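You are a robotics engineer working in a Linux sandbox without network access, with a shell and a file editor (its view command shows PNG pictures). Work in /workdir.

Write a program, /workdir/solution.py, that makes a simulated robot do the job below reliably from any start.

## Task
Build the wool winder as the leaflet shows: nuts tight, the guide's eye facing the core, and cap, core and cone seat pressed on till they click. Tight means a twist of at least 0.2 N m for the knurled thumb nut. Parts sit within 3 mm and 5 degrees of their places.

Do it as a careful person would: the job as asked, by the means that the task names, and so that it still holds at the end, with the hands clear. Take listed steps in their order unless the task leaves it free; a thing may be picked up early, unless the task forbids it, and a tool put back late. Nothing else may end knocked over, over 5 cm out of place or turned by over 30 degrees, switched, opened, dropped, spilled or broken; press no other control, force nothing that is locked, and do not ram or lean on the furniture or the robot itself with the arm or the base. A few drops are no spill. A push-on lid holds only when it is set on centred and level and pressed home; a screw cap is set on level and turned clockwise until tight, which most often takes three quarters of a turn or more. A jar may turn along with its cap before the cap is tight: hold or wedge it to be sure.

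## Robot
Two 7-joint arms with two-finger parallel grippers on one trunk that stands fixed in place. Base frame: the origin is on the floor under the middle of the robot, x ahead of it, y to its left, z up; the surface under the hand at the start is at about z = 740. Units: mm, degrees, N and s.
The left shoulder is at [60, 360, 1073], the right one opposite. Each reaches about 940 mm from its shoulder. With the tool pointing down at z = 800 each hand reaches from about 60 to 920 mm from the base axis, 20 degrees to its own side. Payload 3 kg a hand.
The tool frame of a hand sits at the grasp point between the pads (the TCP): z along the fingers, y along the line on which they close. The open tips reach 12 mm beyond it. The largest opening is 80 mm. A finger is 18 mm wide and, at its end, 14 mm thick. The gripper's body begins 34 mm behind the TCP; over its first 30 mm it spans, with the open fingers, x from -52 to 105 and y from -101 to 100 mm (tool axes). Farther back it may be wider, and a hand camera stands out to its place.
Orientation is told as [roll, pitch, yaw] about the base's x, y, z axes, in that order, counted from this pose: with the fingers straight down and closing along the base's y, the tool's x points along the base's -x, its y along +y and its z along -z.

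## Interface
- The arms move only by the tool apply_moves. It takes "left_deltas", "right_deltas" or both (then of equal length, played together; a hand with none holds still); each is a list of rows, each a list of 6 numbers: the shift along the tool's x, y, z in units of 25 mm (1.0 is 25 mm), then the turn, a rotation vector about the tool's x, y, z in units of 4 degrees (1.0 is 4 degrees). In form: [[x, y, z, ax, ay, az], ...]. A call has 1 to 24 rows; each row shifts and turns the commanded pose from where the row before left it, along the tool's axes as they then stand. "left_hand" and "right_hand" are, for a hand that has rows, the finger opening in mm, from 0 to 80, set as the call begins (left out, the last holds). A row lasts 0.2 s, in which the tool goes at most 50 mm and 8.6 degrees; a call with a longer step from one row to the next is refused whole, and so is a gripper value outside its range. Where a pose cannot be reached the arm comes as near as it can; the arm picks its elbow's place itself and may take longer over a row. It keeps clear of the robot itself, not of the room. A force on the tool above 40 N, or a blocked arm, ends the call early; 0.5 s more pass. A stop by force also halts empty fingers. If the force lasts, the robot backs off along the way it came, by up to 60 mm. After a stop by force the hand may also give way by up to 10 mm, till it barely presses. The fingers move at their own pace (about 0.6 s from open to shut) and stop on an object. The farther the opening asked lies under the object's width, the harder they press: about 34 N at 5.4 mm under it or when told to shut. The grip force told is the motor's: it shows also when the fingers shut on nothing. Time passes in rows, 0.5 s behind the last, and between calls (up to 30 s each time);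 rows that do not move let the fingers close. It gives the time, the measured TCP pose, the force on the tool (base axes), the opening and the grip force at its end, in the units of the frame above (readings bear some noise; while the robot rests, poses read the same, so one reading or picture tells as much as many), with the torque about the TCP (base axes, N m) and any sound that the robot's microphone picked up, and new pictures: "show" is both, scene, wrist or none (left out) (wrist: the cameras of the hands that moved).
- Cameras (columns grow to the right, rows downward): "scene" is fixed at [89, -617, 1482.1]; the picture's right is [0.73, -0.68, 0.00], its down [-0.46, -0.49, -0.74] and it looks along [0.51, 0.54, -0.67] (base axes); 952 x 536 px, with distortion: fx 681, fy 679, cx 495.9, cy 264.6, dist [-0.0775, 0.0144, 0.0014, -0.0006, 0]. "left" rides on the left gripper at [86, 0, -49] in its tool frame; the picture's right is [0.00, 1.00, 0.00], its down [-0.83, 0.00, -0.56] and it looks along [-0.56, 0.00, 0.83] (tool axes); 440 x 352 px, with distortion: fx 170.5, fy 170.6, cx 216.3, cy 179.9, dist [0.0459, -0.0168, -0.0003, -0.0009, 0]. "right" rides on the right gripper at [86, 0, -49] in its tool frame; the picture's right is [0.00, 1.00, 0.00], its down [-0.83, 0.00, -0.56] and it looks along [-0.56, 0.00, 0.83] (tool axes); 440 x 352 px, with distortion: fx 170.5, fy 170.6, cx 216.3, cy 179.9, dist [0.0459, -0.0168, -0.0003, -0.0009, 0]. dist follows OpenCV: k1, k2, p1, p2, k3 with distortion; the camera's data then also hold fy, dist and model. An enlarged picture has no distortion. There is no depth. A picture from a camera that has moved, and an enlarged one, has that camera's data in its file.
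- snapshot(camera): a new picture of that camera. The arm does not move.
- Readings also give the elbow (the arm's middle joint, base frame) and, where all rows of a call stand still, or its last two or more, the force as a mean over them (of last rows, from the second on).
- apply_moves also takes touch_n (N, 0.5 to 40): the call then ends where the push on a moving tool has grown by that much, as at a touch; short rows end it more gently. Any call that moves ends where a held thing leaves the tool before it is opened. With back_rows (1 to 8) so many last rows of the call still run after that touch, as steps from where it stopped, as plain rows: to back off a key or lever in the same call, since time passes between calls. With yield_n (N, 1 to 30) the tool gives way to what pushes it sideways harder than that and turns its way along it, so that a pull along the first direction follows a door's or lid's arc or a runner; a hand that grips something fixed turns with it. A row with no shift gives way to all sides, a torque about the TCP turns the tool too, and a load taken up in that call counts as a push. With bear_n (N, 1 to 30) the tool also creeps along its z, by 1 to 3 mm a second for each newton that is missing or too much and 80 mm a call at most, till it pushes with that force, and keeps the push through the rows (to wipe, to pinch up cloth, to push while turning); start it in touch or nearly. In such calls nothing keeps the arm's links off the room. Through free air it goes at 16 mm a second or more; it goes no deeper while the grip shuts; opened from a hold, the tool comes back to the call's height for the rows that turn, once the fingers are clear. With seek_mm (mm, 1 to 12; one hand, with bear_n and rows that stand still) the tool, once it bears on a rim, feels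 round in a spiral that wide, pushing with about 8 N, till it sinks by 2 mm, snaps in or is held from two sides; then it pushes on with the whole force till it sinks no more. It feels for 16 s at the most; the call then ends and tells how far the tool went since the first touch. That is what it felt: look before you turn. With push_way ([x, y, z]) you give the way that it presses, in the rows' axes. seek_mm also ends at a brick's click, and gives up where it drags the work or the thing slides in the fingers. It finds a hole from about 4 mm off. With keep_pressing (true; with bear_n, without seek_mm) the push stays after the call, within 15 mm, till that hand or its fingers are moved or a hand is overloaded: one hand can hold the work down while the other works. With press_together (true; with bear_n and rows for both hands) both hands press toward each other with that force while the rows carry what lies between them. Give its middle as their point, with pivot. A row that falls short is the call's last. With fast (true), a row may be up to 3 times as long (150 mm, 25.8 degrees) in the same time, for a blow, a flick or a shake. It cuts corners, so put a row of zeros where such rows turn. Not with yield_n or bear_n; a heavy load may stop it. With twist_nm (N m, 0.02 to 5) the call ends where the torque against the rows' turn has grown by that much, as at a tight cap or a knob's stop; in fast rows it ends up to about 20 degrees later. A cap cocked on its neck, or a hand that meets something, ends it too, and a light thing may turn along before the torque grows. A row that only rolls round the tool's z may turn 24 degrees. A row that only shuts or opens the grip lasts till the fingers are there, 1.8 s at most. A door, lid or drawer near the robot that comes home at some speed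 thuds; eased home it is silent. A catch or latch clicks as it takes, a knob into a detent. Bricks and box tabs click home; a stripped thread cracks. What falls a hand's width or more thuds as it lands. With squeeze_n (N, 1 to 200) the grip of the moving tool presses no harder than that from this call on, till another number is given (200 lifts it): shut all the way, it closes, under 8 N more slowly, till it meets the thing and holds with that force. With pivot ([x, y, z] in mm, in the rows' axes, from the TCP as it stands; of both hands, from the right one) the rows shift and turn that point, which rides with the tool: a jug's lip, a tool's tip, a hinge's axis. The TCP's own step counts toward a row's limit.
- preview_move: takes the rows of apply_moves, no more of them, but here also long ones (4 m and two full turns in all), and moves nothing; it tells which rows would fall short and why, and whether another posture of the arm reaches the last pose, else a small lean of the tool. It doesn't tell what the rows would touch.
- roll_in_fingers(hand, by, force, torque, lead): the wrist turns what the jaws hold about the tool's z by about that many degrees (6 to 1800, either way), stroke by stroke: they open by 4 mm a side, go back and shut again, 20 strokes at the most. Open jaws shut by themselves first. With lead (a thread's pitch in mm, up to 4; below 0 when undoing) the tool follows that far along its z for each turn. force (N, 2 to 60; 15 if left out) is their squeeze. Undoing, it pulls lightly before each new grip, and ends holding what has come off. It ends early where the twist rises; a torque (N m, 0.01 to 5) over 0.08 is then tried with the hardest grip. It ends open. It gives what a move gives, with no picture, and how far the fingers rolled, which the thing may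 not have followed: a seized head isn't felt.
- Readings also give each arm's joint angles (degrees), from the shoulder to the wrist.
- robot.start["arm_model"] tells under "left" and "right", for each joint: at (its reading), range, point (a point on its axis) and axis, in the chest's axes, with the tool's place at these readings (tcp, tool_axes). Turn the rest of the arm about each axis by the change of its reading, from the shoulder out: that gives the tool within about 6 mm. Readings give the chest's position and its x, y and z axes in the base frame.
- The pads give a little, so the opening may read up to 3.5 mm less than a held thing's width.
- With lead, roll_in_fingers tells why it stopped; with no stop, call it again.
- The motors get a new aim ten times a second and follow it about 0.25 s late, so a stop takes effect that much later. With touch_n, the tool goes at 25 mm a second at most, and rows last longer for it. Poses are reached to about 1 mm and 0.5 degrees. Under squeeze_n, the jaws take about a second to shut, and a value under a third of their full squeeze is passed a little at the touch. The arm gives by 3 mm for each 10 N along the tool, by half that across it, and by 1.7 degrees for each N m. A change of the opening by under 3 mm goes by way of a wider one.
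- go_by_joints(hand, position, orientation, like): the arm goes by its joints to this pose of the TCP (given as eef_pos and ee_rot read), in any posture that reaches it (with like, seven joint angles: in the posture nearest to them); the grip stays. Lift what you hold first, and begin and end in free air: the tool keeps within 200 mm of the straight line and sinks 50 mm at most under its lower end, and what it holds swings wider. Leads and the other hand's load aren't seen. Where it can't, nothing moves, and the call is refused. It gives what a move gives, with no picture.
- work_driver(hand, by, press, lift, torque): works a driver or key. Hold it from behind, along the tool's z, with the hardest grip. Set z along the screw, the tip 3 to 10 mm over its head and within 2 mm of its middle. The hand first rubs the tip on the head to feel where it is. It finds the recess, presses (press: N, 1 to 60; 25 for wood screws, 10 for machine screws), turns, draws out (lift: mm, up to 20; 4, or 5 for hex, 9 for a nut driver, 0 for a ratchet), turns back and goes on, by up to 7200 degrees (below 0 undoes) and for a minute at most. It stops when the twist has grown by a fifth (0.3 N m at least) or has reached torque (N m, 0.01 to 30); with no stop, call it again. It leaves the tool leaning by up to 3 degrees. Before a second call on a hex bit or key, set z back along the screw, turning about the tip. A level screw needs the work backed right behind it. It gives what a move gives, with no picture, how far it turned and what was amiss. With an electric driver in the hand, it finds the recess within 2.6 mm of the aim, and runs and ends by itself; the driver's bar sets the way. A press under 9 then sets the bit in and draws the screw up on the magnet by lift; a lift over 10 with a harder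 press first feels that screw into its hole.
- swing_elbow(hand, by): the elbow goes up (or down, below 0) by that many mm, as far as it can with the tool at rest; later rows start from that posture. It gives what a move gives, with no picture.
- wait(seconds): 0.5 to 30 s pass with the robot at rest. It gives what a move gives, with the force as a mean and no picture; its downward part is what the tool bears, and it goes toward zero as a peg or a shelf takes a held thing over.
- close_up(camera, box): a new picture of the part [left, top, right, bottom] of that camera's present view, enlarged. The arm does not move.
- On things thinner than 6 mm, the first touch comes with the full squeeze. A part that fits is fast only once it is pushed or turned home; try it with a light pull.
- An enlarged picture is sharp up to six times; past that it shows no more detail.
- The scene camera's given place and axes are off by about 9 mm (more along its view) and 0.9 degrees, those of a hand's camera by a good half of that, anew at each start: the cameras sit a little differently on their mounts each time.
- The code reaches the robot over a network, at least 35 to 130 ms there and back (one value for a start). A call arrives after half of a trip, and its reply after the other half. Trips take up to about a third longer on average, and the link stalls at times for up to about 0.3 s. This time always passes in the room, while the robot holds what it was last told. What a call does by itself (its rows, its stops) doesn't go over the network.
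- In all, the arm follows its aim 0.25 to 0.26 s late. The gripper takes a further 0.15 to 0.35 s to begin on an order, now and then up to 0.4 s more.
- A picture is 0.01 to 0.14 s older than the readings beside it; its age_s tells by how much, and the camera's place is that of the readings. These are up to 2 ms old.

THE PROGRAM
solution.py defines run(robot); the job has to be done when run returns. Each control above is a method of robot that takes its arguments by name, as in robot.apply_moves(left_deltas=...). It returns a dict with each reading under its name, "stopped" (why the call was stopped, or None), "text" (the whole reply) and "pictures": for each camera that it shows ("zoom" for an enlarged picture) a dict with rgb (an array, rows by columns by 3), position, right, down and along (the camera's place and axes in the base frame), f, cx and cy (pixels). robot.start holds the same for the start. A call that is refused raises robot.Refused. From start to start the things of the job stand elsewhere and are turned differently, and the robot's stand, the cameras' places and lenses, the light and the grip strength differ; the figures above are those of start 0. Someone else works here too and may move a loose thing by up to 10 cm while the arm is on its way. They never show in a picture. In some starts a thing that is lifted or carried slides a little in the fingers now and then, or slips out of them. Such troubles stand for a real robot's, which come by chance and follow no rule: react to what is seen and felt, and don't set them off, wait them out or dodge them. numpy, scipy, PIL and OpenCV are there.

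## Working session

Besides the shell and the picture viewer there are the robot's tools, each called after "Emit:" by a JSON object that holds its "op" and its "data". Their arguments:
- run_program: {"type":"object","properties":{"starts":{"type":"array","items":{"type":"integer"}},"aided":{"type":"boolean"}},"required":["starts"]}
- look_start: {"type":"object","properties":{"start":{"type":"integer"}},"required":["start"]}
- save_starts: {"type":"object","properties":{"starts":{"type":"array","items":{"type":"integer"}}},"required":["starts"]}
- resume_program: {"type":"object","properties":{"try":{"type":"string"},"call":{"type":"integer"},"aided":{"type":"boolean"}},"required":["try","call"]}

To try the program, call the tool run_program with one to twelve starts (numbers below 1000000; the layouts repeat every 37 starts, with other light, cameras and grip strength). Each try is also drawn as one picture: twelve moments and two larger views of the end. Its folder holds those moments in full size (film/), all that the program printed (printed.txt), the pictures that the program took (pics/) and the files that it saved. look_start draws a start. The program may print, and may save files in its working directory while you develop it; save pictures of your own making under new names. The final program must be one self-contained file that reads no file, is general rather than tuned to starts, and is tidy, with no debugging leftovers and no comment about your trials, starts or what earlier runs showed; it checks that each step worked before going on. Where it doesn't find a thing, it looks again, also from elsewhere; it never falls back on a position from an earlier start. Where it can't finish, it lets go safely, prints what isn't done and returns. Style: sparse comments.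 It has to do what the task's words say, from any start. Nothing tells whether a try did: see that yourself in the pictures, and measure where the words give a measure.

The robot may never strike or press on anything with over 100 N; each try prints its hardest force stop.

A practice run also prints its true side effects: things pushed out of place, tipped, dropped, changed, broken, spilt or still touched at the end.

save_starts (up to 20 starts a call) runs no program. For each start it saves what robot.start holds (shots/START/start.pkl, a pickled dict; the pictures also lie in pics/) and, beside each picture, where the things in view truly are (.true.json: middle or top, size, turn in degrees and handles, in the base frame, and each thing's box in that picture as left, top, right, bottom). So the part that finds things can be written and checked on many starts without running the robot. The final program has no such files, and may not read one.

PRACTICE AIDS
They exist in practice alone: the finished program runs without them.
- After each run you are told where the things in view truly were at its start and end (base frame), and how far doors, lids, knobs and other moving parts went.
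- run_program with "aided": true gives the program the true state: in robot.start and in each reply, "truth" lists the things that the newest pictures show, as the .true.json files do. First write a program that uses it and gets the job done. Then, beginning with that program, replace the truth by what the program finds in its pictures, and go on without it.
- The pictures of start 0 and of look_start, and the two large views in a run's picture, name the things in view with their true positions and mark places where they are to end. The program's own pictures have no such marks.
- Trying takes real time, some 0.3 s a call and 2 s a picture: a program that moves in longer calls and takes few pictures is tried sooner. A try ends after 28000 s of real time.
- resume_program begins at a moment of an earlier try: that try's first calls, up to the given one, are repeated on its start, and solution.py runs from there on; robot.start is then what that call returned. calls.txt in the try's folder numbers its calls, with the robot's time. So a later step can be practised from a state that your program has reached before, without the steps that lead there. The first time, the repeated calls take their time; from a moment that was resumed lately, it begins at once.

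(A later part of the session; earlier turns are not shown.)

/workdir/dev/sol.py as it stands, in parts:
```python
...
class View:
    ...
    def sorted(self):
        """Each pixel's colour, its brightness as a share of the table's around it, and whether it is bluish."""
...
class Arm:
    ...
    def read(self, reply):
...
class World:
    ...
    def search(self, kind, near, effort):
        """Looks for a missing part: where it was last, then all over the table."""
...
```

View /tmp/a.png

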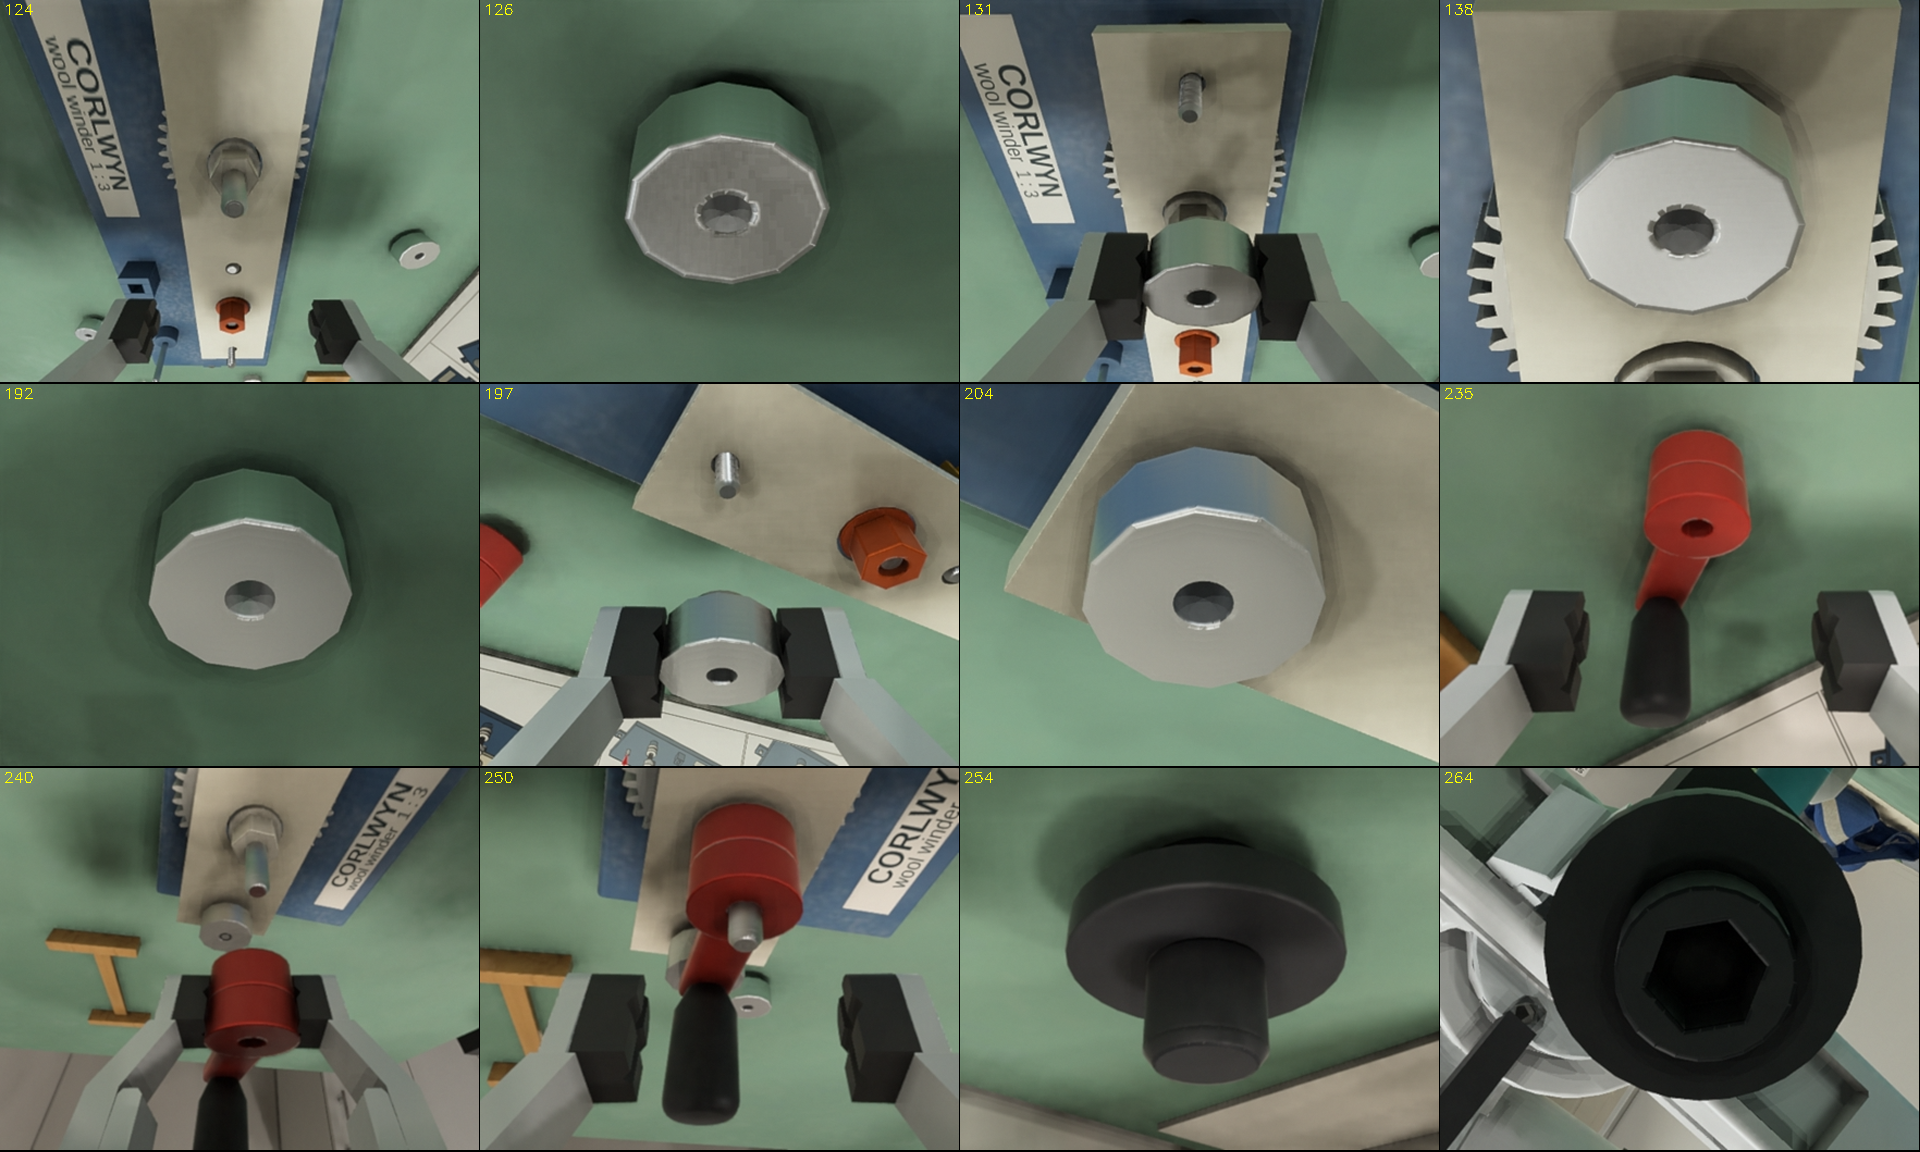

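```bash
cd /workdir/dev; export OMP_NUM_THREADS=1 OPENBLAS_NUM_THREADS=1; cat > depths.py <<'EOF'
import glob,re,collections,sys
D=collections.defaultdict(list)
for d in sorted(glob.glob('../runs/0[12]*')):
    if d[8:11]<'019':continue
    try:lines=open(d+'/notes.txt').read().split('\n')
    except: continue
    cur=None
    for l in lines:
        m=re.search(r'== fit (.*)',l)
        if m: cur=[d[8:].replace('_start',':')];D[m[1]].append(cur)
        m=re.search(r'(lowered|sought) (\S+)',l)
        if m and cur: cur.append(m[1][0]+'%.1f'%float(m[2]))
        m=re.search(r'verify gear cover \S+ \[\s*\S+\s+\S+\s+(\S+?)\s*\]',l)
        if m and cur and len(cur)>1 and cur is D['gear cover'][-1]: cur.append('v'+m[1])
        if '== screw' in l or '== press' in l: cur=None
for k,v in D.items():
    v=[x for x in v if len(x)>1]
    print('##',k,' | '.join((x[0]+' ' if len(x)>2 and k=='gear cover' or len(x)>4 else '')+' '.join(x[1:]) for x in v))
EOF
python depths.py; grep -h -B1 "tighten" ../runs/02[234]*/notes.txt | grep stroke | sed -E 's/.* z ([0-9.]+) .*/\1/' | sort -n | tr '\n' ' '
```

```text
## white gear l40.1 s-0.3 | l0.7 | l65.4 s1.2 | l0.4 | l0.8 | l1.1 | l24.3 s1.0 | l0.9 | l0.7 | l56.0 s1.1 | l65.5 s1.8 | l0.4 | l-0.2 | l1.2 | l0.0 | l64.8 s0.6 | l0.4 | l0.3 | l0.7 | l0.6 | l0.3 | l63.7 s-0.3 | l0.9 | l0.4 | l0.2 | l1.0 | l0.3 | l53.8 s0.3 | l0.6 | l0.7 | l0.2 | l0.8 | 024:41 l66.5 s3.1 l3.1 s3.1 | l3.8 s0.7 | l0.0 | l-0.1 | l0.2
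## yellow gear l0.2 | l0.4 | l0.3 | l0.6 | l0.7 | l0.7 | l32.9 s0.8 | l0.8 | l32.0 s-0.1 | l0.8 | l0.7 | l0.9 | l1.1 | l0.6 | l0.3 | l30.5 s0.1 | l30.9 s-0.1 | l0.5 | l0.2 | l0.7 | l-0.1 | l20.9 s-0.2 | l0.7 | l32.0 s-0.4 | l32.2 s0.2 | l0.2 | l0.4 | l31.9 s0.3 | l5.0 s0.4 | l0.7 | l-0.2 | l0.8 | l0.9 | l-0.4 | l0.2 | l0.4
## orange gear l41.8 s0.3 | l0.7 | l41.5 s0.3 | l41.2 s0.7 | l41.9 s0.6 | l0.8 | l0.2 | l42.6 s1.1 | l0.7 | l42.9 s0.7 | l41.3 s0.8 | l40.1 s-0.1 | l0.9 | l42.5 s1.2 | l40.9 s0.3 | l41.7 s0.5 | l17.8 s0.3 | l41.9 s1.2 | l41.2 s0.7 | l11.6 s0.6 | l0.2 | l41.0 s-0.1 | l40.6 s-0.0 | l-0.5 | l41.1 s0.1 | l0.3 | l16.6 s-0.6 | l0.6 | l41.2 s0.5 | l0.7 | l0.5 | l0.8 | l42.0 s0.9 | l-0.7 | l0.1 | l42.5 s0.5
## spacer l27.4 s-0.3 | l-0.1 | l0.1 | l47.1 s0.1 | l0.2 | l0.6 | l-0.2 | l-0.3 | l0.4 | l47.0 s0.1 | l1.4 | l-0.5 | l4.4 s3.2 | l0.5 | l28.6 s0.5 | l28.0 s-0.1 | 019:9 l45.9 s27.6 l27.6 s-0.6 | l0.5 | l0.2 | l20.6 s-0.6 | l1.5 | l-0.2 | l-0.1 | l-0.5 | l0.5 | l28.8 s0.7 | l0.1 | l45.8 s-0.8 | l0.1 | l0.8 | l0.6 | l51.8 s43.7 | l0.7 | l0.3 | l0.9 | l45.4 s-0.5 | l28.1 s0.0 | l0.9 | l46.7 s0.2 | l-0.0 | l0.1 | l0.1 | l0.9 | l46.6 s0.2 | l0.2 | l27.8 s27.0 | l28.4 s0.5 | 023:39 l47.1 s28.2 l28.2 s0.4 | l28.5 s28.4 | l0.2 | 023:40 l48.0 s39.7 l39.8 s39.0 | l0.0 | l27.2 s-1.7 | l27.8 s-0.3 | l27.6 s-0.6 | l-0.5 | l-0.6 | l46.6 s-0.2 | l-0.2 | l0.1 | l28.3 s28.6 | l-0.0 | l47.0 s27.9 l0.4 | l46.0 s0.0 | l0.5 | l47.0 s0.6 | l0.1 | l0.7 | l27.6 s-0.2 | l46.9 s28.4 l0.6 | l-0.6 | l46.0 s-0.4 | l27.9 s-0.1 | l0.4 | l28.2 s-0.2 | l28.0 s-0.0 | l-0.1 | l27.8 s-0.9 | l27.9 s0.0 | l28.9 s28.8 | l0.2 | l-0.4 | l47.4 s1.1
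## gear cover 019:10 l13.3 s0.3 v0.45 | 019:11 l2.6 s0.9 v0.58 | 019:38 l2.0 s0.5 v0.29 | 019:49 l22.0 s0.5 v0.44 | 019:7 l1.4 v0.56 | 019:8 l22.6 s0.7 v0.38 | 019:9 l2.2 s0.6 v0.44 | 021:7 l1.9 v0.79 | 021:8 l22.6 s2.2 l2.2 s0.6 v0.29 | 022:10 l13.0 s-0.0 v0.49 | 022:13 l2.8 s1.2 v0.3 | 022:15 l0.9 v0.33 | 022:16 l-0.2 v0.24 | 022:17 l0.8 v0.8 | 022:18 l21.4 s0.2 v0.69 | 022:19 l0.5 v0.14 | 022:38 l22.3 s0.2 v0.18 | 022:6 l7.4 s-1.2 v0.09 | 022:7 l2.2 s0.6 v0.5 | 023:15 l21.8 s11.6 l11.6 s0.4 v0.16 | 023:37 l0.4 v0.48 | 023:39 l2.0 s0.6 v0.38 | 023:40 l21.8 s0.1 v-0.43 | 023:41 l24.0 s14.4 l14.0 s2.5 l1.8 v0.36 | 023:42 l22.0 s-0.1 v0.11 | 023:44 l15.6 s0.1 v0.1 | 023:45 l0.6 v0. | 023:50 l7.6 s0.2 v0.51 | 023:52 l0.2 v0.15 | 023:86 l1.8 v0.84 | 024:37 l1.9 v1.41 | 024:39 l2.5 s0.9 v0.73 | 024:41 l21.7 s0.6 v0.62 | 024:42 l1.8 v0.08 | 024:45 l-0.3 v0.29 | 024:76 l2.5 s0.7 v0.37
## thumb nut l6.1 | l5.2 | l6.8 | l16.5 s6.2 | l5.8 | l7.0 | l15.5 s5.8 | l6.0 | l6.2 | l6.1 | l16.3 s6.3 | l6.4 | 019:7 l14.2 s8.0 l8.0 s8.0 | l5.8 | l15.6 s5.9 | l17.0 s6.7 | l6.5 | l6.3 | l6.1 | l6.5 | l5.7 | l6.1 | l6.6 | l6.7 | l6.4 | l5.0 | l6.2 | l6.7 | l5.5 | l5.9 | l6.0 | l6.0 | l5.0 | l5.7 | l6.6 | l6.5 | l6.7 | l6.4 | l6.2 | l15.4 s6.5 | l6.9 | l5.4 | l6.2 | l6.0 | l5.9 | l6.3 | l6.3 | l15.7 s5.8 | l5.4 | l6.6 | l6.2 | l7.0 | l6.8 | l15.7 s6.2 | l5.6 | l6.1 | l6.0 | l15.6 s6.0 | l5.9 | l5.7 | l6.2 | l6.6 | l14.8 s4.8 | l5.1 | l6.2 | l5.7 | l6.0 | l6.6 | l5.6 | l5.8 | l6.2 | l6.1 | l6.1 | l6.4 | l5.8 | l5.7 | l6.2 | l5.7 | l6.6 | l15.6 s5.7 | l6.6 | l15.2 s6.4 | l6.0 | l6.0 | l6.1 | l5.4 | l5.8 | l6.3 | l6.0 | l6.2 | l6.4 | l6.0 | l5.6 | l5.9 | l5.1 | l15.6 s5.8 | l6.7 | l15.6 s5.9 | l6.3 | l6.6 | l5.7 | l6.2
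## crank l1.2 | l21.4 s1.1 | l0.5 | l0.6 | l1.4 | l1.2 | l22.2 s0.4 | l-0.1 | l0.5 | l0.6 | l0.7 | l22.0 s0.8 | l1.0 | l0.3 | 022:6 l13.1 s12.7 l12.2 s0.9 | l-0.3 | l12.9 s0.7 | l0.2 | 023:39 l14.2 s12.5 l12.5 s12.6 l12.2 s12.3 l12.4 s12.4 l12.1 s12.4 l12.2 s-5.1 | l0.3 | l12.1 s-0.4 | l-0.4 | l12.2 s0.1 | l0.4 | l12.7 s0.6 | l0.2 | l13.4 s1.5 | l12.4 s12.1 l0.3 | l39.9 s37.0 | l13.0 s0.8 | l11.7 s0.1 | l22.4 s0.8 | l0.8 | 024:76 l20.9 s12.2 l12.2 s12.3 l12.0 s11.9 l11.8 s11.8 l11.6 s11.6 l11.9
## platter l12.4 s-0.2 | l12.5 s0.5 | l12.2 s0.2 | l12.6 s0.4 | l12.1 s0.4 | l12.4 s0.2 | l0.2 | l-0.4 | l0.1 | l-0.3 | l-0.2 | l12.2 s0.2 | l0.4 | l12.3 s0.2 | l0.8 | l-0.1 | l12.1 s-0.1 | l12.3 s0.2 | l12.2 s0.2 | l13.0 s1.2 | l12.4 s0.4 | l12.2 s0.3 | l12.4 s0.5 | l0.4 | l12.4 s0.6 | l0.2 | l0.0 | l12.9 s1.0 | l11.9 s0.1 | l-0.1 | l11.6 s0.6
## axle cap l1.1 | l0.5 | l1.7 | l1.4 | l10.1 s1.3 | l2.2 | l9.2 s1.3 | l1.4 | l1.0 | l1.5 | l2.2 | l1.2 | l2.0 | l2.3 | l2.3 | l2.2 | l2.2 | l1.9 | l2.2 | l0.6 | l1.4 | l1.7 | l2.2 | l2.4 | l2.2 | l1.8 | l2.2 | l1.6 | l1.4 | l1.8 | l2.2
## core l-0.0 | l1.1 | l0.8 | l0.5 | l-0.2 | l0.4 | l0.7 | l-0.0 | l1.0 | l0.5 | l0.6 | l0.3 | l0.1 | l0.7 | l0.9 | l0.3 | l1.1 | l0.5 | l-0.7 | l0.5 | l0.7 | l0.3 | l0.5 | l0.9 | l0.4 | l0.2 | l0.4 | l0.1 | l0.1 | l0.4 | l0.2
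## tension disc l25.8 s-3.4 | l22.9 s0.4 | l-0.3 | l22.8 s-0.2 | l25.0 s-3.6 | l23.7 s0.9 | l-0.8 | l42.2 s0.1 | l-0.6 | l23.5 s0.4 | l0.3 | l23.3 s0.5 | l0.6 | l41.8 s-0.5 | l0.8 | l0.2 | l25.9 s-3.2 | l0.1 | l25.5 s-6.3 | l22.9 s0.0 | l25.7 s-2.2 | l23.4 s0.5 | l43.4 s-4.6 | l0.3 | l45.2 s-4.0 | l23.9 s0.8 | l25.7 s-3.7 | l0.1 | l0.3 | l0.5 | l25.8 s-5.8 | l22.8 s-0.2 | l25.9 s-3.1 | l0.5 | l25.9 s-2.7 | l23.4 s0.2 | l25.9 s-3.2 | l23.1 s0.1 | l43.5 s-4.4 | l22.5 s-0.9 | l43.6 s-3.9 | l23.2 s-0.1 | l45.0 s-4.0 | l0.6 | l-0.8 | l23.6 s0.5 | l44.8 s-3.8 | l0.1 | l25.2 s-2.9 | l0.1 | l25.6 s-4.0 | l0.3 | l-0.7 | l0.5 | l26.1 s-2.7 | l0.4 | l25.9 s-1.6 | l0.2 | l-0.1 | l23.4 s0.4 | l25.7 s-5.1 | l0.8
## tension spring l13.1 s-2.6 | l-0.1 | 019:38 l32.5 s3.7 l3.7 s-7.3 | l-0.2 | l32.0 s-0.9 | l32.1 s-0.4 | l1.2 | l-0.6 | l12.6 s-1.4 | l31.6 s-1.6 | l31.4 s-1.6 | l32.7 s-0.4 | l-0.5 | l31.6 s-0.6 | l32.0 s-0.7 | l31.0 s-2.2 | l0.5 | l0.6 | l0.6 | l-0.1 | l13.0 s-0.9 | l-0.4 | l14.0 s0.0 | 023:50 l36.6 s25.9 l25.6 s20.3 l20.3 s19.9 | l13.7 s-0.3 | l0.5 | l0.2 | l0.3 | l32.3 s-0.8 | l31.5 s-0.3 | l0.3 | l-0.2
## cone seat l1.1 | l0.8 | l0.5 | l0.5 | l0.5 | l13.1 s0.7 | l1.1 | l0.1 | l0.5 | l0.5 | l-0.4 | l13.6 s1.0 | l0.9 | l1.1 | l0.2 | l0.6 | l13.2 s0.5 | l0.8 | l14.8 s1.1 | l2.7 | l0.7 | l0.7 | l0.4 | l13.8 s0.5 | l0.6 | l13.5 s0.6 | l13.3 s0.8 | l-0.1 | l14.0 s0.9 | l14.7 s0.9
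## yarn guide l1.9 | l-1.0 | l-0.4 | l-0.7 | l-0.7 | l0.7 | l-0.2 | l-0.6 | l-0.2 | l0.9 | l16.0 s-2.7 | l0.6 | l-1.0 | l1.4 | l-1.4 | l0.2 | l0.3 | l-0.1 | 023:40 l17.2 s14.9 l15.0 s12.7 l12.6 s10.7 l10.8 s8.9 l9.1 s7.1 l7.3 s5.3 l5.4 s3.5 l3.3 s1.0 | l0.3 | l0.1 | l0.3 | l0.3 | l0.2
41.1 41.2 41.6 41.7 42.0 42.1 42.2 42.2 42.2 42.3 42.3 42.4 42.4 42.4 42.5 42.5 42.5 42.6 42.6 42.6 42.6 42.7 42.7 42.7 42.7 42.7 42.8 42.8 42.8 42.8 42.8 42.8 42.9 42.9 42.9 43.0 43.0 43.0 43.0 43.1 43.1 43.2 43.2 43.2 43.2 43.3 43.6 43.6 43.6 43.6 43.7 43.7 43.8 43.8 44.0 44.1 44.1 44.2 45.6 45.7 46.0 47.1 47.6 48.0 58.6 58.8 58.9 59.1 59.2 59.2 59.2 59.3 59.4 59.5 59.7 59.7 59.8 59.8 59.8 59.9 59.9 60.0 60.0 60.1 60.2 60.2 60.3 60.4 60.5 60.5 60.6 60.8 61.9 
```

```bash
cd /workdir/dev; wc -l m_*.py; cat m_job.py | sed -n 1,330p
```

```text
   228 m_arm.py
   243 m_geo.py
   774 m_job.py
   195 m_models.py
   279 m_vision.py
   578 m_world.py
  2297 total


# ---------------------------------------------------------------- grips

Grips = namedtuple('Grips', 'p R width cost')
Move = namedtuple('Move', 'arm grip width goal seat then', defaults=(None, None, None))
LEANS = (0, 8, 16, 24, 32, 40, 48, 56, 65, 75, 90, 105, 120, 135, 150, 165, 180)
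SLACK = 12.0
NUT_GRIP = 17.0
TIGHT = (0.3, 0.23)
ROCKING = (-12, 12)
SURE, LIKELY, DOUBTFUL = 0.45, 0.35, 0.27
PROBES = ((0, 0), (0, 0), (2, 0), (-2, 0), (0, 1.5), (0, -1.5), (4, 0), (-4, 0), (2, 2), (-2, -2), (2, -2), (-2, 2))
DRAGS = at_height(polygon(45, 16), 0)
PATIENCE = 14


def slanting_grips():
    """Grips askew across the cover, for when it leans with one long edge on something."""
    rows, (_, half, middle) = [], COVER.corners.max(0) - COVER.middle
    for u, skew, lean, depth, end in itertools.product(range(-48, 145, 4), np.arange(-27.5, 28, 5), (-8, 0, 8),
                                                       (1.5, 2.5, 3.5), (0, 180)):
        R = turn([skew, 0, 0]) @ turn([0, lean, 0]) @ rot_z(end) @ TOOL_DOWN
        edge = abs(np.array([0, half, np.copysign(middle, skew)]) @ R[:, 2])
        if 2 * edge + depth < 20:
            cost = abs(u - COVER.mass[0]) / 50 + abs(skew) / 20 + 3.5 - depth
            rows.append(([u, 0, middle] + R[:, 2] * (edge + depth - 12), R, 51.0, cost))
    return Grips(*map(np.array, zip(*rows)))


@functools.lru_cache(None)
def grips_of(kind, twist=0):
    """All the tool poses, in the part's frame, in which the pads hold it and nothing else meets it."""
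    if kind is COVER and twist:
        return slanting_grips()
    cloud, columns = thinned(kind.cloud, 4.5), []
    for rank, hold in enumerate(kind.holds):
        heights = np.arange(hold.z0 - 8, hold.z1 + 9, np.clip((hold.z1 - hold.z0) // 5, 1, 3))
        lean, z, off = (x.ravel() for x in np.meshgrid(np.unique(np.outer((1, -1), LEANS))[1:], heights, (0, 4, 7, 10)))
        R = Rotation.from_euler('y', lean[:, None], degrees=True).as_matrix() @ TOOL_DOWN
        p = np.c_[off * np.sign(lean), 0 * z, z]
        line = (at_height(np.zeros((40, 2)), 0) + np.outer(np.linspace(hold.z0, hold.z1, 40), UP) - p[:, None]) @ R
        contact = ((abs(line[..., 0]) < 7.5) & (abs(line[..., 2] - 1.75) < 8.75)).mean(1) * (hold.z1 - hold.z0)
        cost = 1.5 * rank + np.maximum(min(hold.z1 - hold.z0, 13) - contact, 0) / 5 + off / 8
        cost -= 0.01 * (z - hold.z1) * np.cos(np.radians(lean))
        keep = (contact > 3.2) & ((off == 0) | (abs(abs(lean) - 90) < 70))
        p, R, cost, free = p[keep], R[keep], cost[keep], None
        for angle in np.add(hold.turns, twist * kind.round):
            at, Q = Pose([*hold.at, 0], rot_z(angle))(p), rot_z(angle) @ R
            if free is None or not kind.round:
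                x, y, z = ((cloud - at[:, None]) @ Q).transpose(2, 0, 1)
                free = ~((abs(x) < 11) & (z < 13) & (abs(y) > hold.width / 2 + 1.2)
                         | (z < np.where(abs(x) < 26, -31, -42)) & (x > -60)).any(1)
                hiding = ((x > 25) & (z < -25) & (abs(y) < 12)).any(1)
            columns.append((at[free], Q[free], np.full(free.sum(), hold.width), (cost + 2 * hiding)[free]))
    return Grips(*map(np.concatenate, zip(*columns)))


def lean_of(R):
    return np.degrees(np.arccos(np.clip(-R[..., 2, 2], -1, 1)))


class Planner:
    """Chooses an arm and a grip with which a thing can be taken where it lies and let go at one of some goals."""

    TIPS = np.array([(x, y, 12) for x in (-9, 9) for y in (-14, -1, 1, 14)], float)
    BODY = np.array([(x, y, -34) for x in (-22, 22) for y in (-100, -50, 0, 50, 100)] + [(115, 0, -44)], float)

    def __init__(self, world, thing, without=(), twist=0):
        self.world, self.thing = world, thing
        self.grips, self.terrain = grips_of(thing.kind, twist), world.terrain(thing, *without)

    def costs(self, arm, pose, index, lean=58.0, give=0.0):
        p, R = pose(self.grips.p[index]), pose.R @ self.grips.R[index]
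        cost = np.where(lean_of(R) < lean, (lean_of(R) / 18) ** 2 + arm.strain(p, R, give), np.inf)
        easy = np.isfinite(cost)
        tips = self.TIPS + np.sign(self.TIPS * [0, 1, 0]) * (self.grips.width[index][easy, None, None] + SLACK) / 2
        points = np.concatenate([tips, np.broadcast_to(self.BODY, (len(tips), *self.BODY.shape))], 1)
        gap, roomy = (self.terrain.gap(x @ R[easy].transpose(0, 2, 1) + p[easy, None])
                      for x in (points, tips + np.sign(tips) * [4, 4, 0]))
        cost[easy] += np.where(gap > 0.9, np.maximum(3 - gap, 0) / 3 + 0.8 * (roomy < 0), np.inf)
        return cost, arm.posture(p, R)[1]

    def taking(self, arm, pose, give=0.0):
        """The costs of all grips on the thing where it lies, more for those like one that has failed."""
        cost, roll = self.costs(arm, pose, slice(None), give=give)
        easy = np.isfinite(cost)
        p, R = pose(self.grips.p[easy]), pose.R @ self.grips.R[easy]
        gap = self.terrain.gap(arm.wrist(p, R), True) if easy.any() else 0
        cost[easy] += np.where(gap > 0, np.maximum(25 - gap, 0) / 8, np.inf)
        for miss in self.world.misses:
            cost[easy] += 2 * ((R * miss.R).sum((1, 2)) > 2.75) * (np.linalg.norm(p - miss.p, axis=1) < 30)
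        return cost, roll

    def clear(self, arm, tool, width):
        cloud, way = hand_cloud(min(width + SLACK, 80)), [backed(tool, by) for by in (0, 13, 40)]
        return (self.terrain.gap(arm.wrist(*stacked(way)), True).min() > 0
                and all(self.terrain.gap(pose(cloud)) > 0.9 for pose in way))

    def choose(self, arms, goals, lean=58.0, limit=99.0, give=0.0, start=None):
        """The cheapest move; goals are poses with their own costs."""
        grips, start, tried = self.grips, start or self.thing.pose, {}
        taking = [self.taking(arm, start, give) for arm in arms]
        for bound in (1.5, 4.0, 30.0):
            rows = []
            for a, (arm, (cost, roll)) in enumerate(zip(arms, taking)):
                index = np.flatnonzero(cost + grips.cost < bound)
                here = arm.posture(arm.aim.p, arm.aim.R)[1]
                first = (cost + grips.cost + abs(roll - here) / 250)[index] + norm(arm.aim.p - start.p) / 1500
                for g, (goal, extra) in enumerate(goals):
                    last, end = self.costs(arm, goal, index, lean)
                    total = first + last + extra + abs(end - roll[index]) / 150
                    rows.append(np.c_[total, np.full((len(index), 2), (a, g)), index][total < limit])
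            rows = np.vstack(rows)
            for total, *choice in rows[rows[:, 0].argsort()]:
                a, g, i = map(int, choice)
                if total > bound + 2.5 or len(tried) > 2500:
                    break
                grip, width = Pose(grips.p[i], grips.R[i]), grips.width[i]
                for key, tool in (((a, i), start @ grip), ((a, i, g), goals[g][0] @ grip)):
                    if key not in tried:
                        tried[key] = self.clear(arms[a], tool, width)
                    if not tried[key]:
                        break
                else:
                    tools = [start @ grip, goals[g][0] @ grip]
                    if self.reaches(arms[a], tools, tried):
                        return Move(arms[a], grip.inv, width, goals[g][0])
        return None

    def choose_pair(self, arms):
        """A move in which one hand takes the thing and the other then takes it over, from its top."""
        grips, start, tried, options = self.grips, self.thing.pose, {}, []
        upright = np.flatnonzero(lean_of(grips.R) < 10)
        upright = upright[grips.cost[upright].argsort()][:400]
        for arm in arms:
            cost = self.taking(arm, start)[0] + grips.cost
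            order = cost.argsort()[:np.isfinite(cost).sum()]
            sorts = np.c_[grips.p[order, 2], grips.R[order, 2, 2], grips.R[order, 2, 0], grips.width[order]]
            for i in order[np.sort(np.unique(sorts.round(2), axis=0, return_index=True)[1])][:60]:
                first, width = Pose(grips.p[i], grips.R[i]), grips.width[i]
                if self.clear(arm, start @ first, width):
                    cloud = first(np.r_[fingers(width).cloud(4), fingers(width).corners, PALM.cloud(20)])
                    for k in upright:
                        second = Pose(grips.p[k], grips.R[k])
                        bodies = fingers(grips.width[k]), fingers(grips.width[k] + SLACK), PALM
                        if all(body.distance(second.inv(cloud)).min() > 3.2 for body in bodies):
                            then = Move(self.world.other(arm), second.inv, grips.width[k])
                            options.append((cost[i] + grips.cost[k], Move(arm, first.inv, width, then=then)))
                            break
        return next((move for _, move in sorted(options, key=by_first)
                     if self.reaches(move.arm, [start @ move.grip.inv], tried)), None)

    def place(self, arm, goals):
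        """The cheapest goal for a thing that is held already."""
        options = []
        for goal, extra in goals:
            tool = goal @ arm.grip.inv
            cost = extra + arm.strain(tool.p, tool.R) + arm.effort(tool)
            if np.isfinite(cost) and self.clear(arm, tool.raised(6), arm.held_width):
                options.append((cost, goal))
        return min(options, key=by_first)[1] if options else None

    def reaches(self, arm, tools, tried):
        for tool in tools:
            key = (arm.side, *np.round(tool.p / 15), *np.round(tool.R.ravel() * 8))
            if key not in tried and (lean_of(tool.R) > 20 or arm.strain(tool.p, tool.R) > 1):
                self.world.park(self.world.other(arm))
                tried[key] = arm.would_reach(tool.raised(60), tool)
            if not tried.get(key, True):
                return False
        return True


# ---------------------------------------------------------------- the job

class Job:
    def __init__(self, robot):
        self.robot, self.world, self.seats = robot, World(robot), leaflet_steps()
        self.last_seen, self.tries, self.clicks = {}, 0, 0
        self.failures = Trouble, robot.Refused, ValueError, cv2.error

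    def seated(self, kind):
        return next(seat.thing for seat in self.seats if seat.kind is kind)

    def spot(self, seat):
        return self.world.base.pose @ Pose([*seat.at, seat.height])

    def turns(self, seat):
        """The first of the turns about the upright in which a part fits its seat, and the step between them."""
        kind = seat.kind
        if kind not in KEYED:
            return 0, 15 if kind.round else kind.period
        mate, step = KEYED[kind]
        yaw = self.seated(mate).pose.yaw - self.world.base.pose.yaw
        return (180 - step * (0.5 + yaw / TOOTH[mate]) if kind in TOOTH else yaw), step

    def goals(self, seat):
        kind, (first, step) = seat.kind, self.turns(seat)
        poses = [self.spot(seat).raised(seat.drop) @ Pose(R=rot_z(first + a)) for a in range(0, 360, step)]
        if kind.flips and seat.thing is None:
            poses += [pose @ Pose(UP * kind.height, turn([180, 0, 0])) for pose in poses]
        return [(pose, (kind is CRANK) * angle_between(pose.R[:, 0], -self.world.base.pose.R[:, 0]) / 60)
                for pose in poses]

    def free_spots(self, thing, rest=None, tilts=(0,)):
        """Poses in which a thing could be let go on the bare table, where both arms reach."""
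        kind, terrain = thing.kind, self.world.terrain(thing)
        if kind is COVER:
            stand, goals = self.world.parts(STAND)[0].pose.raised(14), []
            for shift, end, flip, tilt in itertools.product((0, -26, 26), (0, 180), (0, 180), (0, -20, 20)):
                pose = kind.resting(rot_z(end) @ turn([flip + tilt, 0, 0]), 0)
                pose = pose.shifted(((kind.middle + [shift, 0, 0]) - pose(kind.middle)) * [1, 1, 0])
                goals.append((stand @ pose, (abs(shift) + abs(tilt)) / 15))
            return goals
        spots = at_height(list(itertools.product(range(380, 720, 20), range(-300, 301, 20))), TABLE)
        inside = [cv2.pointPolygonTest(np.float32(self.world.table), tuple(spot[:2]), True) for spot in spots]
        spare = np.minimum(terrain.room(spots), inside) - np.ptp(kind.corners, axis=0).max() / 2
        far = np.max([np.linalg.norm(spots - arm.shoulder, axis=1) for arm in self.world.arms], 0)
        cost = (np.maximum(55 - spare, 0) / 10 + np.maximum(far - 770, 0) / 15 + 99 * (spare < 12)
                + np.linalg.norm(spots - thing.centre, axis=1) / 400)
        if thing.hinders:
            cost += np.maximum(400 - np.linalg.norm(spots - thing.hinders.centre, axis=1), 0) / 20
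        goals = []
        for _ in range(3):
            i = cost.argmin()
            for yaw, tilt, flip in itertools.product(range(0, 360, 30), tilts, (0, 180)[:1 + kind.flips]):
                pose = kind.resting(rot_z(yaw) @ turn([0, tilt + flip, 0]) @ (kind.rests[0] if rest is None else rest))
                goals.append((pose.shifted((spots[i] - pose(kind.middle)) * [1, 1, 0]), cost[i] - cost.min()))
            cost[np.linalg.norm(spots - spots[i], axis=1) < 90] += 50
        return goals

    # finding

    def forget(self, thing):
        self.last_seen[thing.kind] = thing.centre
        if thing.seat:
            thing.seat.thing, thing.seat.done = None, False
        self.world.things.remove(thing)

    def loose(self, kind):
        """A thing of this kind that is yet to be fitted."""
        world = self.world
        for effort in range(5):
            things = [thing for thing in world.parts() if thing.seat is None and kind in thing.scores]
            if things:
                return max(things, key=lambda thing: thing.scores[kind] - max(thing.scores.values())
                           - 0.001 * norm(thing.centre - world.base.centre) / 100)
            for thing in world.parts():
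                unsure = effort > 1 and thing.scores[thing.kind] < 2 and thing.kind not in (COVER, GUIDE)
                if thing.seat is None and (unsure or effort and thing.kind in alikes(kind)):
                    self.forget(thing)
            note('search', kind.name, effort)
            world.search(kind, self.last_seen.pop(kind, None), effort)
        raise Trouble(f'no {kind.name} is in sight')

    # taking and letting go

    def plan(self, thing, seat, arms):
        """A move straight to the seat or, failing that, to a spot from which it is easier."""
        planner = Planner(self.world, thing)
        move = seat and planner.choose(arms, self.goals(seat), 1.0 if seat.finish == 'screw' else 34.0, 12.0)
        if move:
            return move._replace(seat=seat)
        kind, spots = thing.kind, self.free_spots(thing)
        rocking = self.free_spots(thing, tilts=ROCKING) if kind in (SPACER, CAP, SPRING, NUT) else spots
        return (self.fetch(thing, arms, spots) or planner.choose(arms, rocking) or planner.choose_pair(arms)
                or self.detour(planner, arms, rocking))

    def fetch(self, thing, arms, spots, without=()):
        """A move to one of these spots, if need be close to the wrist's limit."""
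        for give, twist in ((0, 0), (20, 0), (20, 5), (20, 10), (45, 0)):
            move = Planner(self.world, thing, without, twist).choose(arms, spots, give=give)
            if move:
                return move
        return None

    def detour(self, planner, arms, upright):
        """A move that lays a fallen thing where it can be stood up."""
        thing = planner.thing
        rests = [turn([0, a, 0]) for a in (90, -90)] if thing.kind.round else [thing.pose.R]
        for pose, _ in (goal for rest in rests for goal in self.free_spots(thing, rest)):
            tilted = [pose.turned(pose.R[:, 1] * a, pose(thing.kind.middle)) for a in ROCKING * thing.kind.round]
            move = planner.choose(arms, [(pose, 0)] + [(goal.raised(1.5), 3) for goal in tilted])
            if move and planner.choose(self.world.arms, upright, start=pose):
                return move
        return planner.choose(arms, self.free_spots(thing, thing.pose.R))

    def make_room(self, thing):
        """Moves away a loose part that keeps the hands from a thing; tells whether there was one."""
        world, spots = self.world, self.free_spots(thing)
        others = sorted((other for other in world.parts() if other is not thing and not other.seat
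                         and norm(other.centre - thing.centre) < 400), key=lambda other: norm(other.centre - thing.centre))
        for count, other in enumerate(others, 1):
            if self.fetch(thing, world.arms, spots, others[:count]):
                other.hinders = thing
                self.put_aside(other)
                return True
        return False

    def drag(self, thing):
        """Draws a thing that no grip fits toward the open, with the shut fingertips on its top."""
        world, terrain, body = self.world, self.world.terrain(thing), thing.pose(thing.kind.cloud)
        ways = body + DRAGS[:, None] * np.array([0.3, 0.6, 1])[:, None, None, None]
        bumps = (terrain.near[terrain.cells(ways)] > ways[..., 2] + 2).mean((0, 2))
        room = np.minimum(terrain.room(ways[-1], body[:, 2].min() + 3), 35).mean(1)
        outward = np.linalg.norm(thing.centre + DRAGS - [500, 0, TABLE], axis=1)
        shift = DRAGS[(200 * bumps - room + outward / 30).argmin()]
        top = thing.pose(thing.kind.mass)
        top[2] = body[np.linalg.norm((body - top)[:, :2], axis=1) < 15, 2].max() + 12
        arm, tool = self.fingertips(terrain, [top, top + shift / 2, top + shift], 0)
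        note('drag', thing.kind.name, arm.side, top, shift)
        world.travel(arm, tool.raised(12), 0)
        if not arm.go(tool.raised(-5), mm=2, touch_n=4):
            arm.go(arm.pose.shifted(shift), mm=5, bear_n=6)
            thing.pose = thing.pose.shifted(shift)
        arm.go(arm.pose.raised(40), mm=20)

    def fingertips(self, terrain, points, gap):
        """An arm and its upright pose at the first of these points, such that the shut hand clears all of them."""
        options = []
        for arm, yaw in itertools.product(self.world.arms, range(0, 360, 15)):
            tools = [pointing_down(point, yaw) for point in points]
            cost = arm.strain(*stacked(tools)).max() + arm.effort(tools[0])
            if np.isfinite(cost) and all(terrain.gap(tool(hand_cloud(2 * gap))) > gap for tool in tools):
                options.append((cost, arm, tools[0]))
        if not options:
            raise Trouble('no fingertip can get there')
        return min(options, key=by_first)[1:]
```

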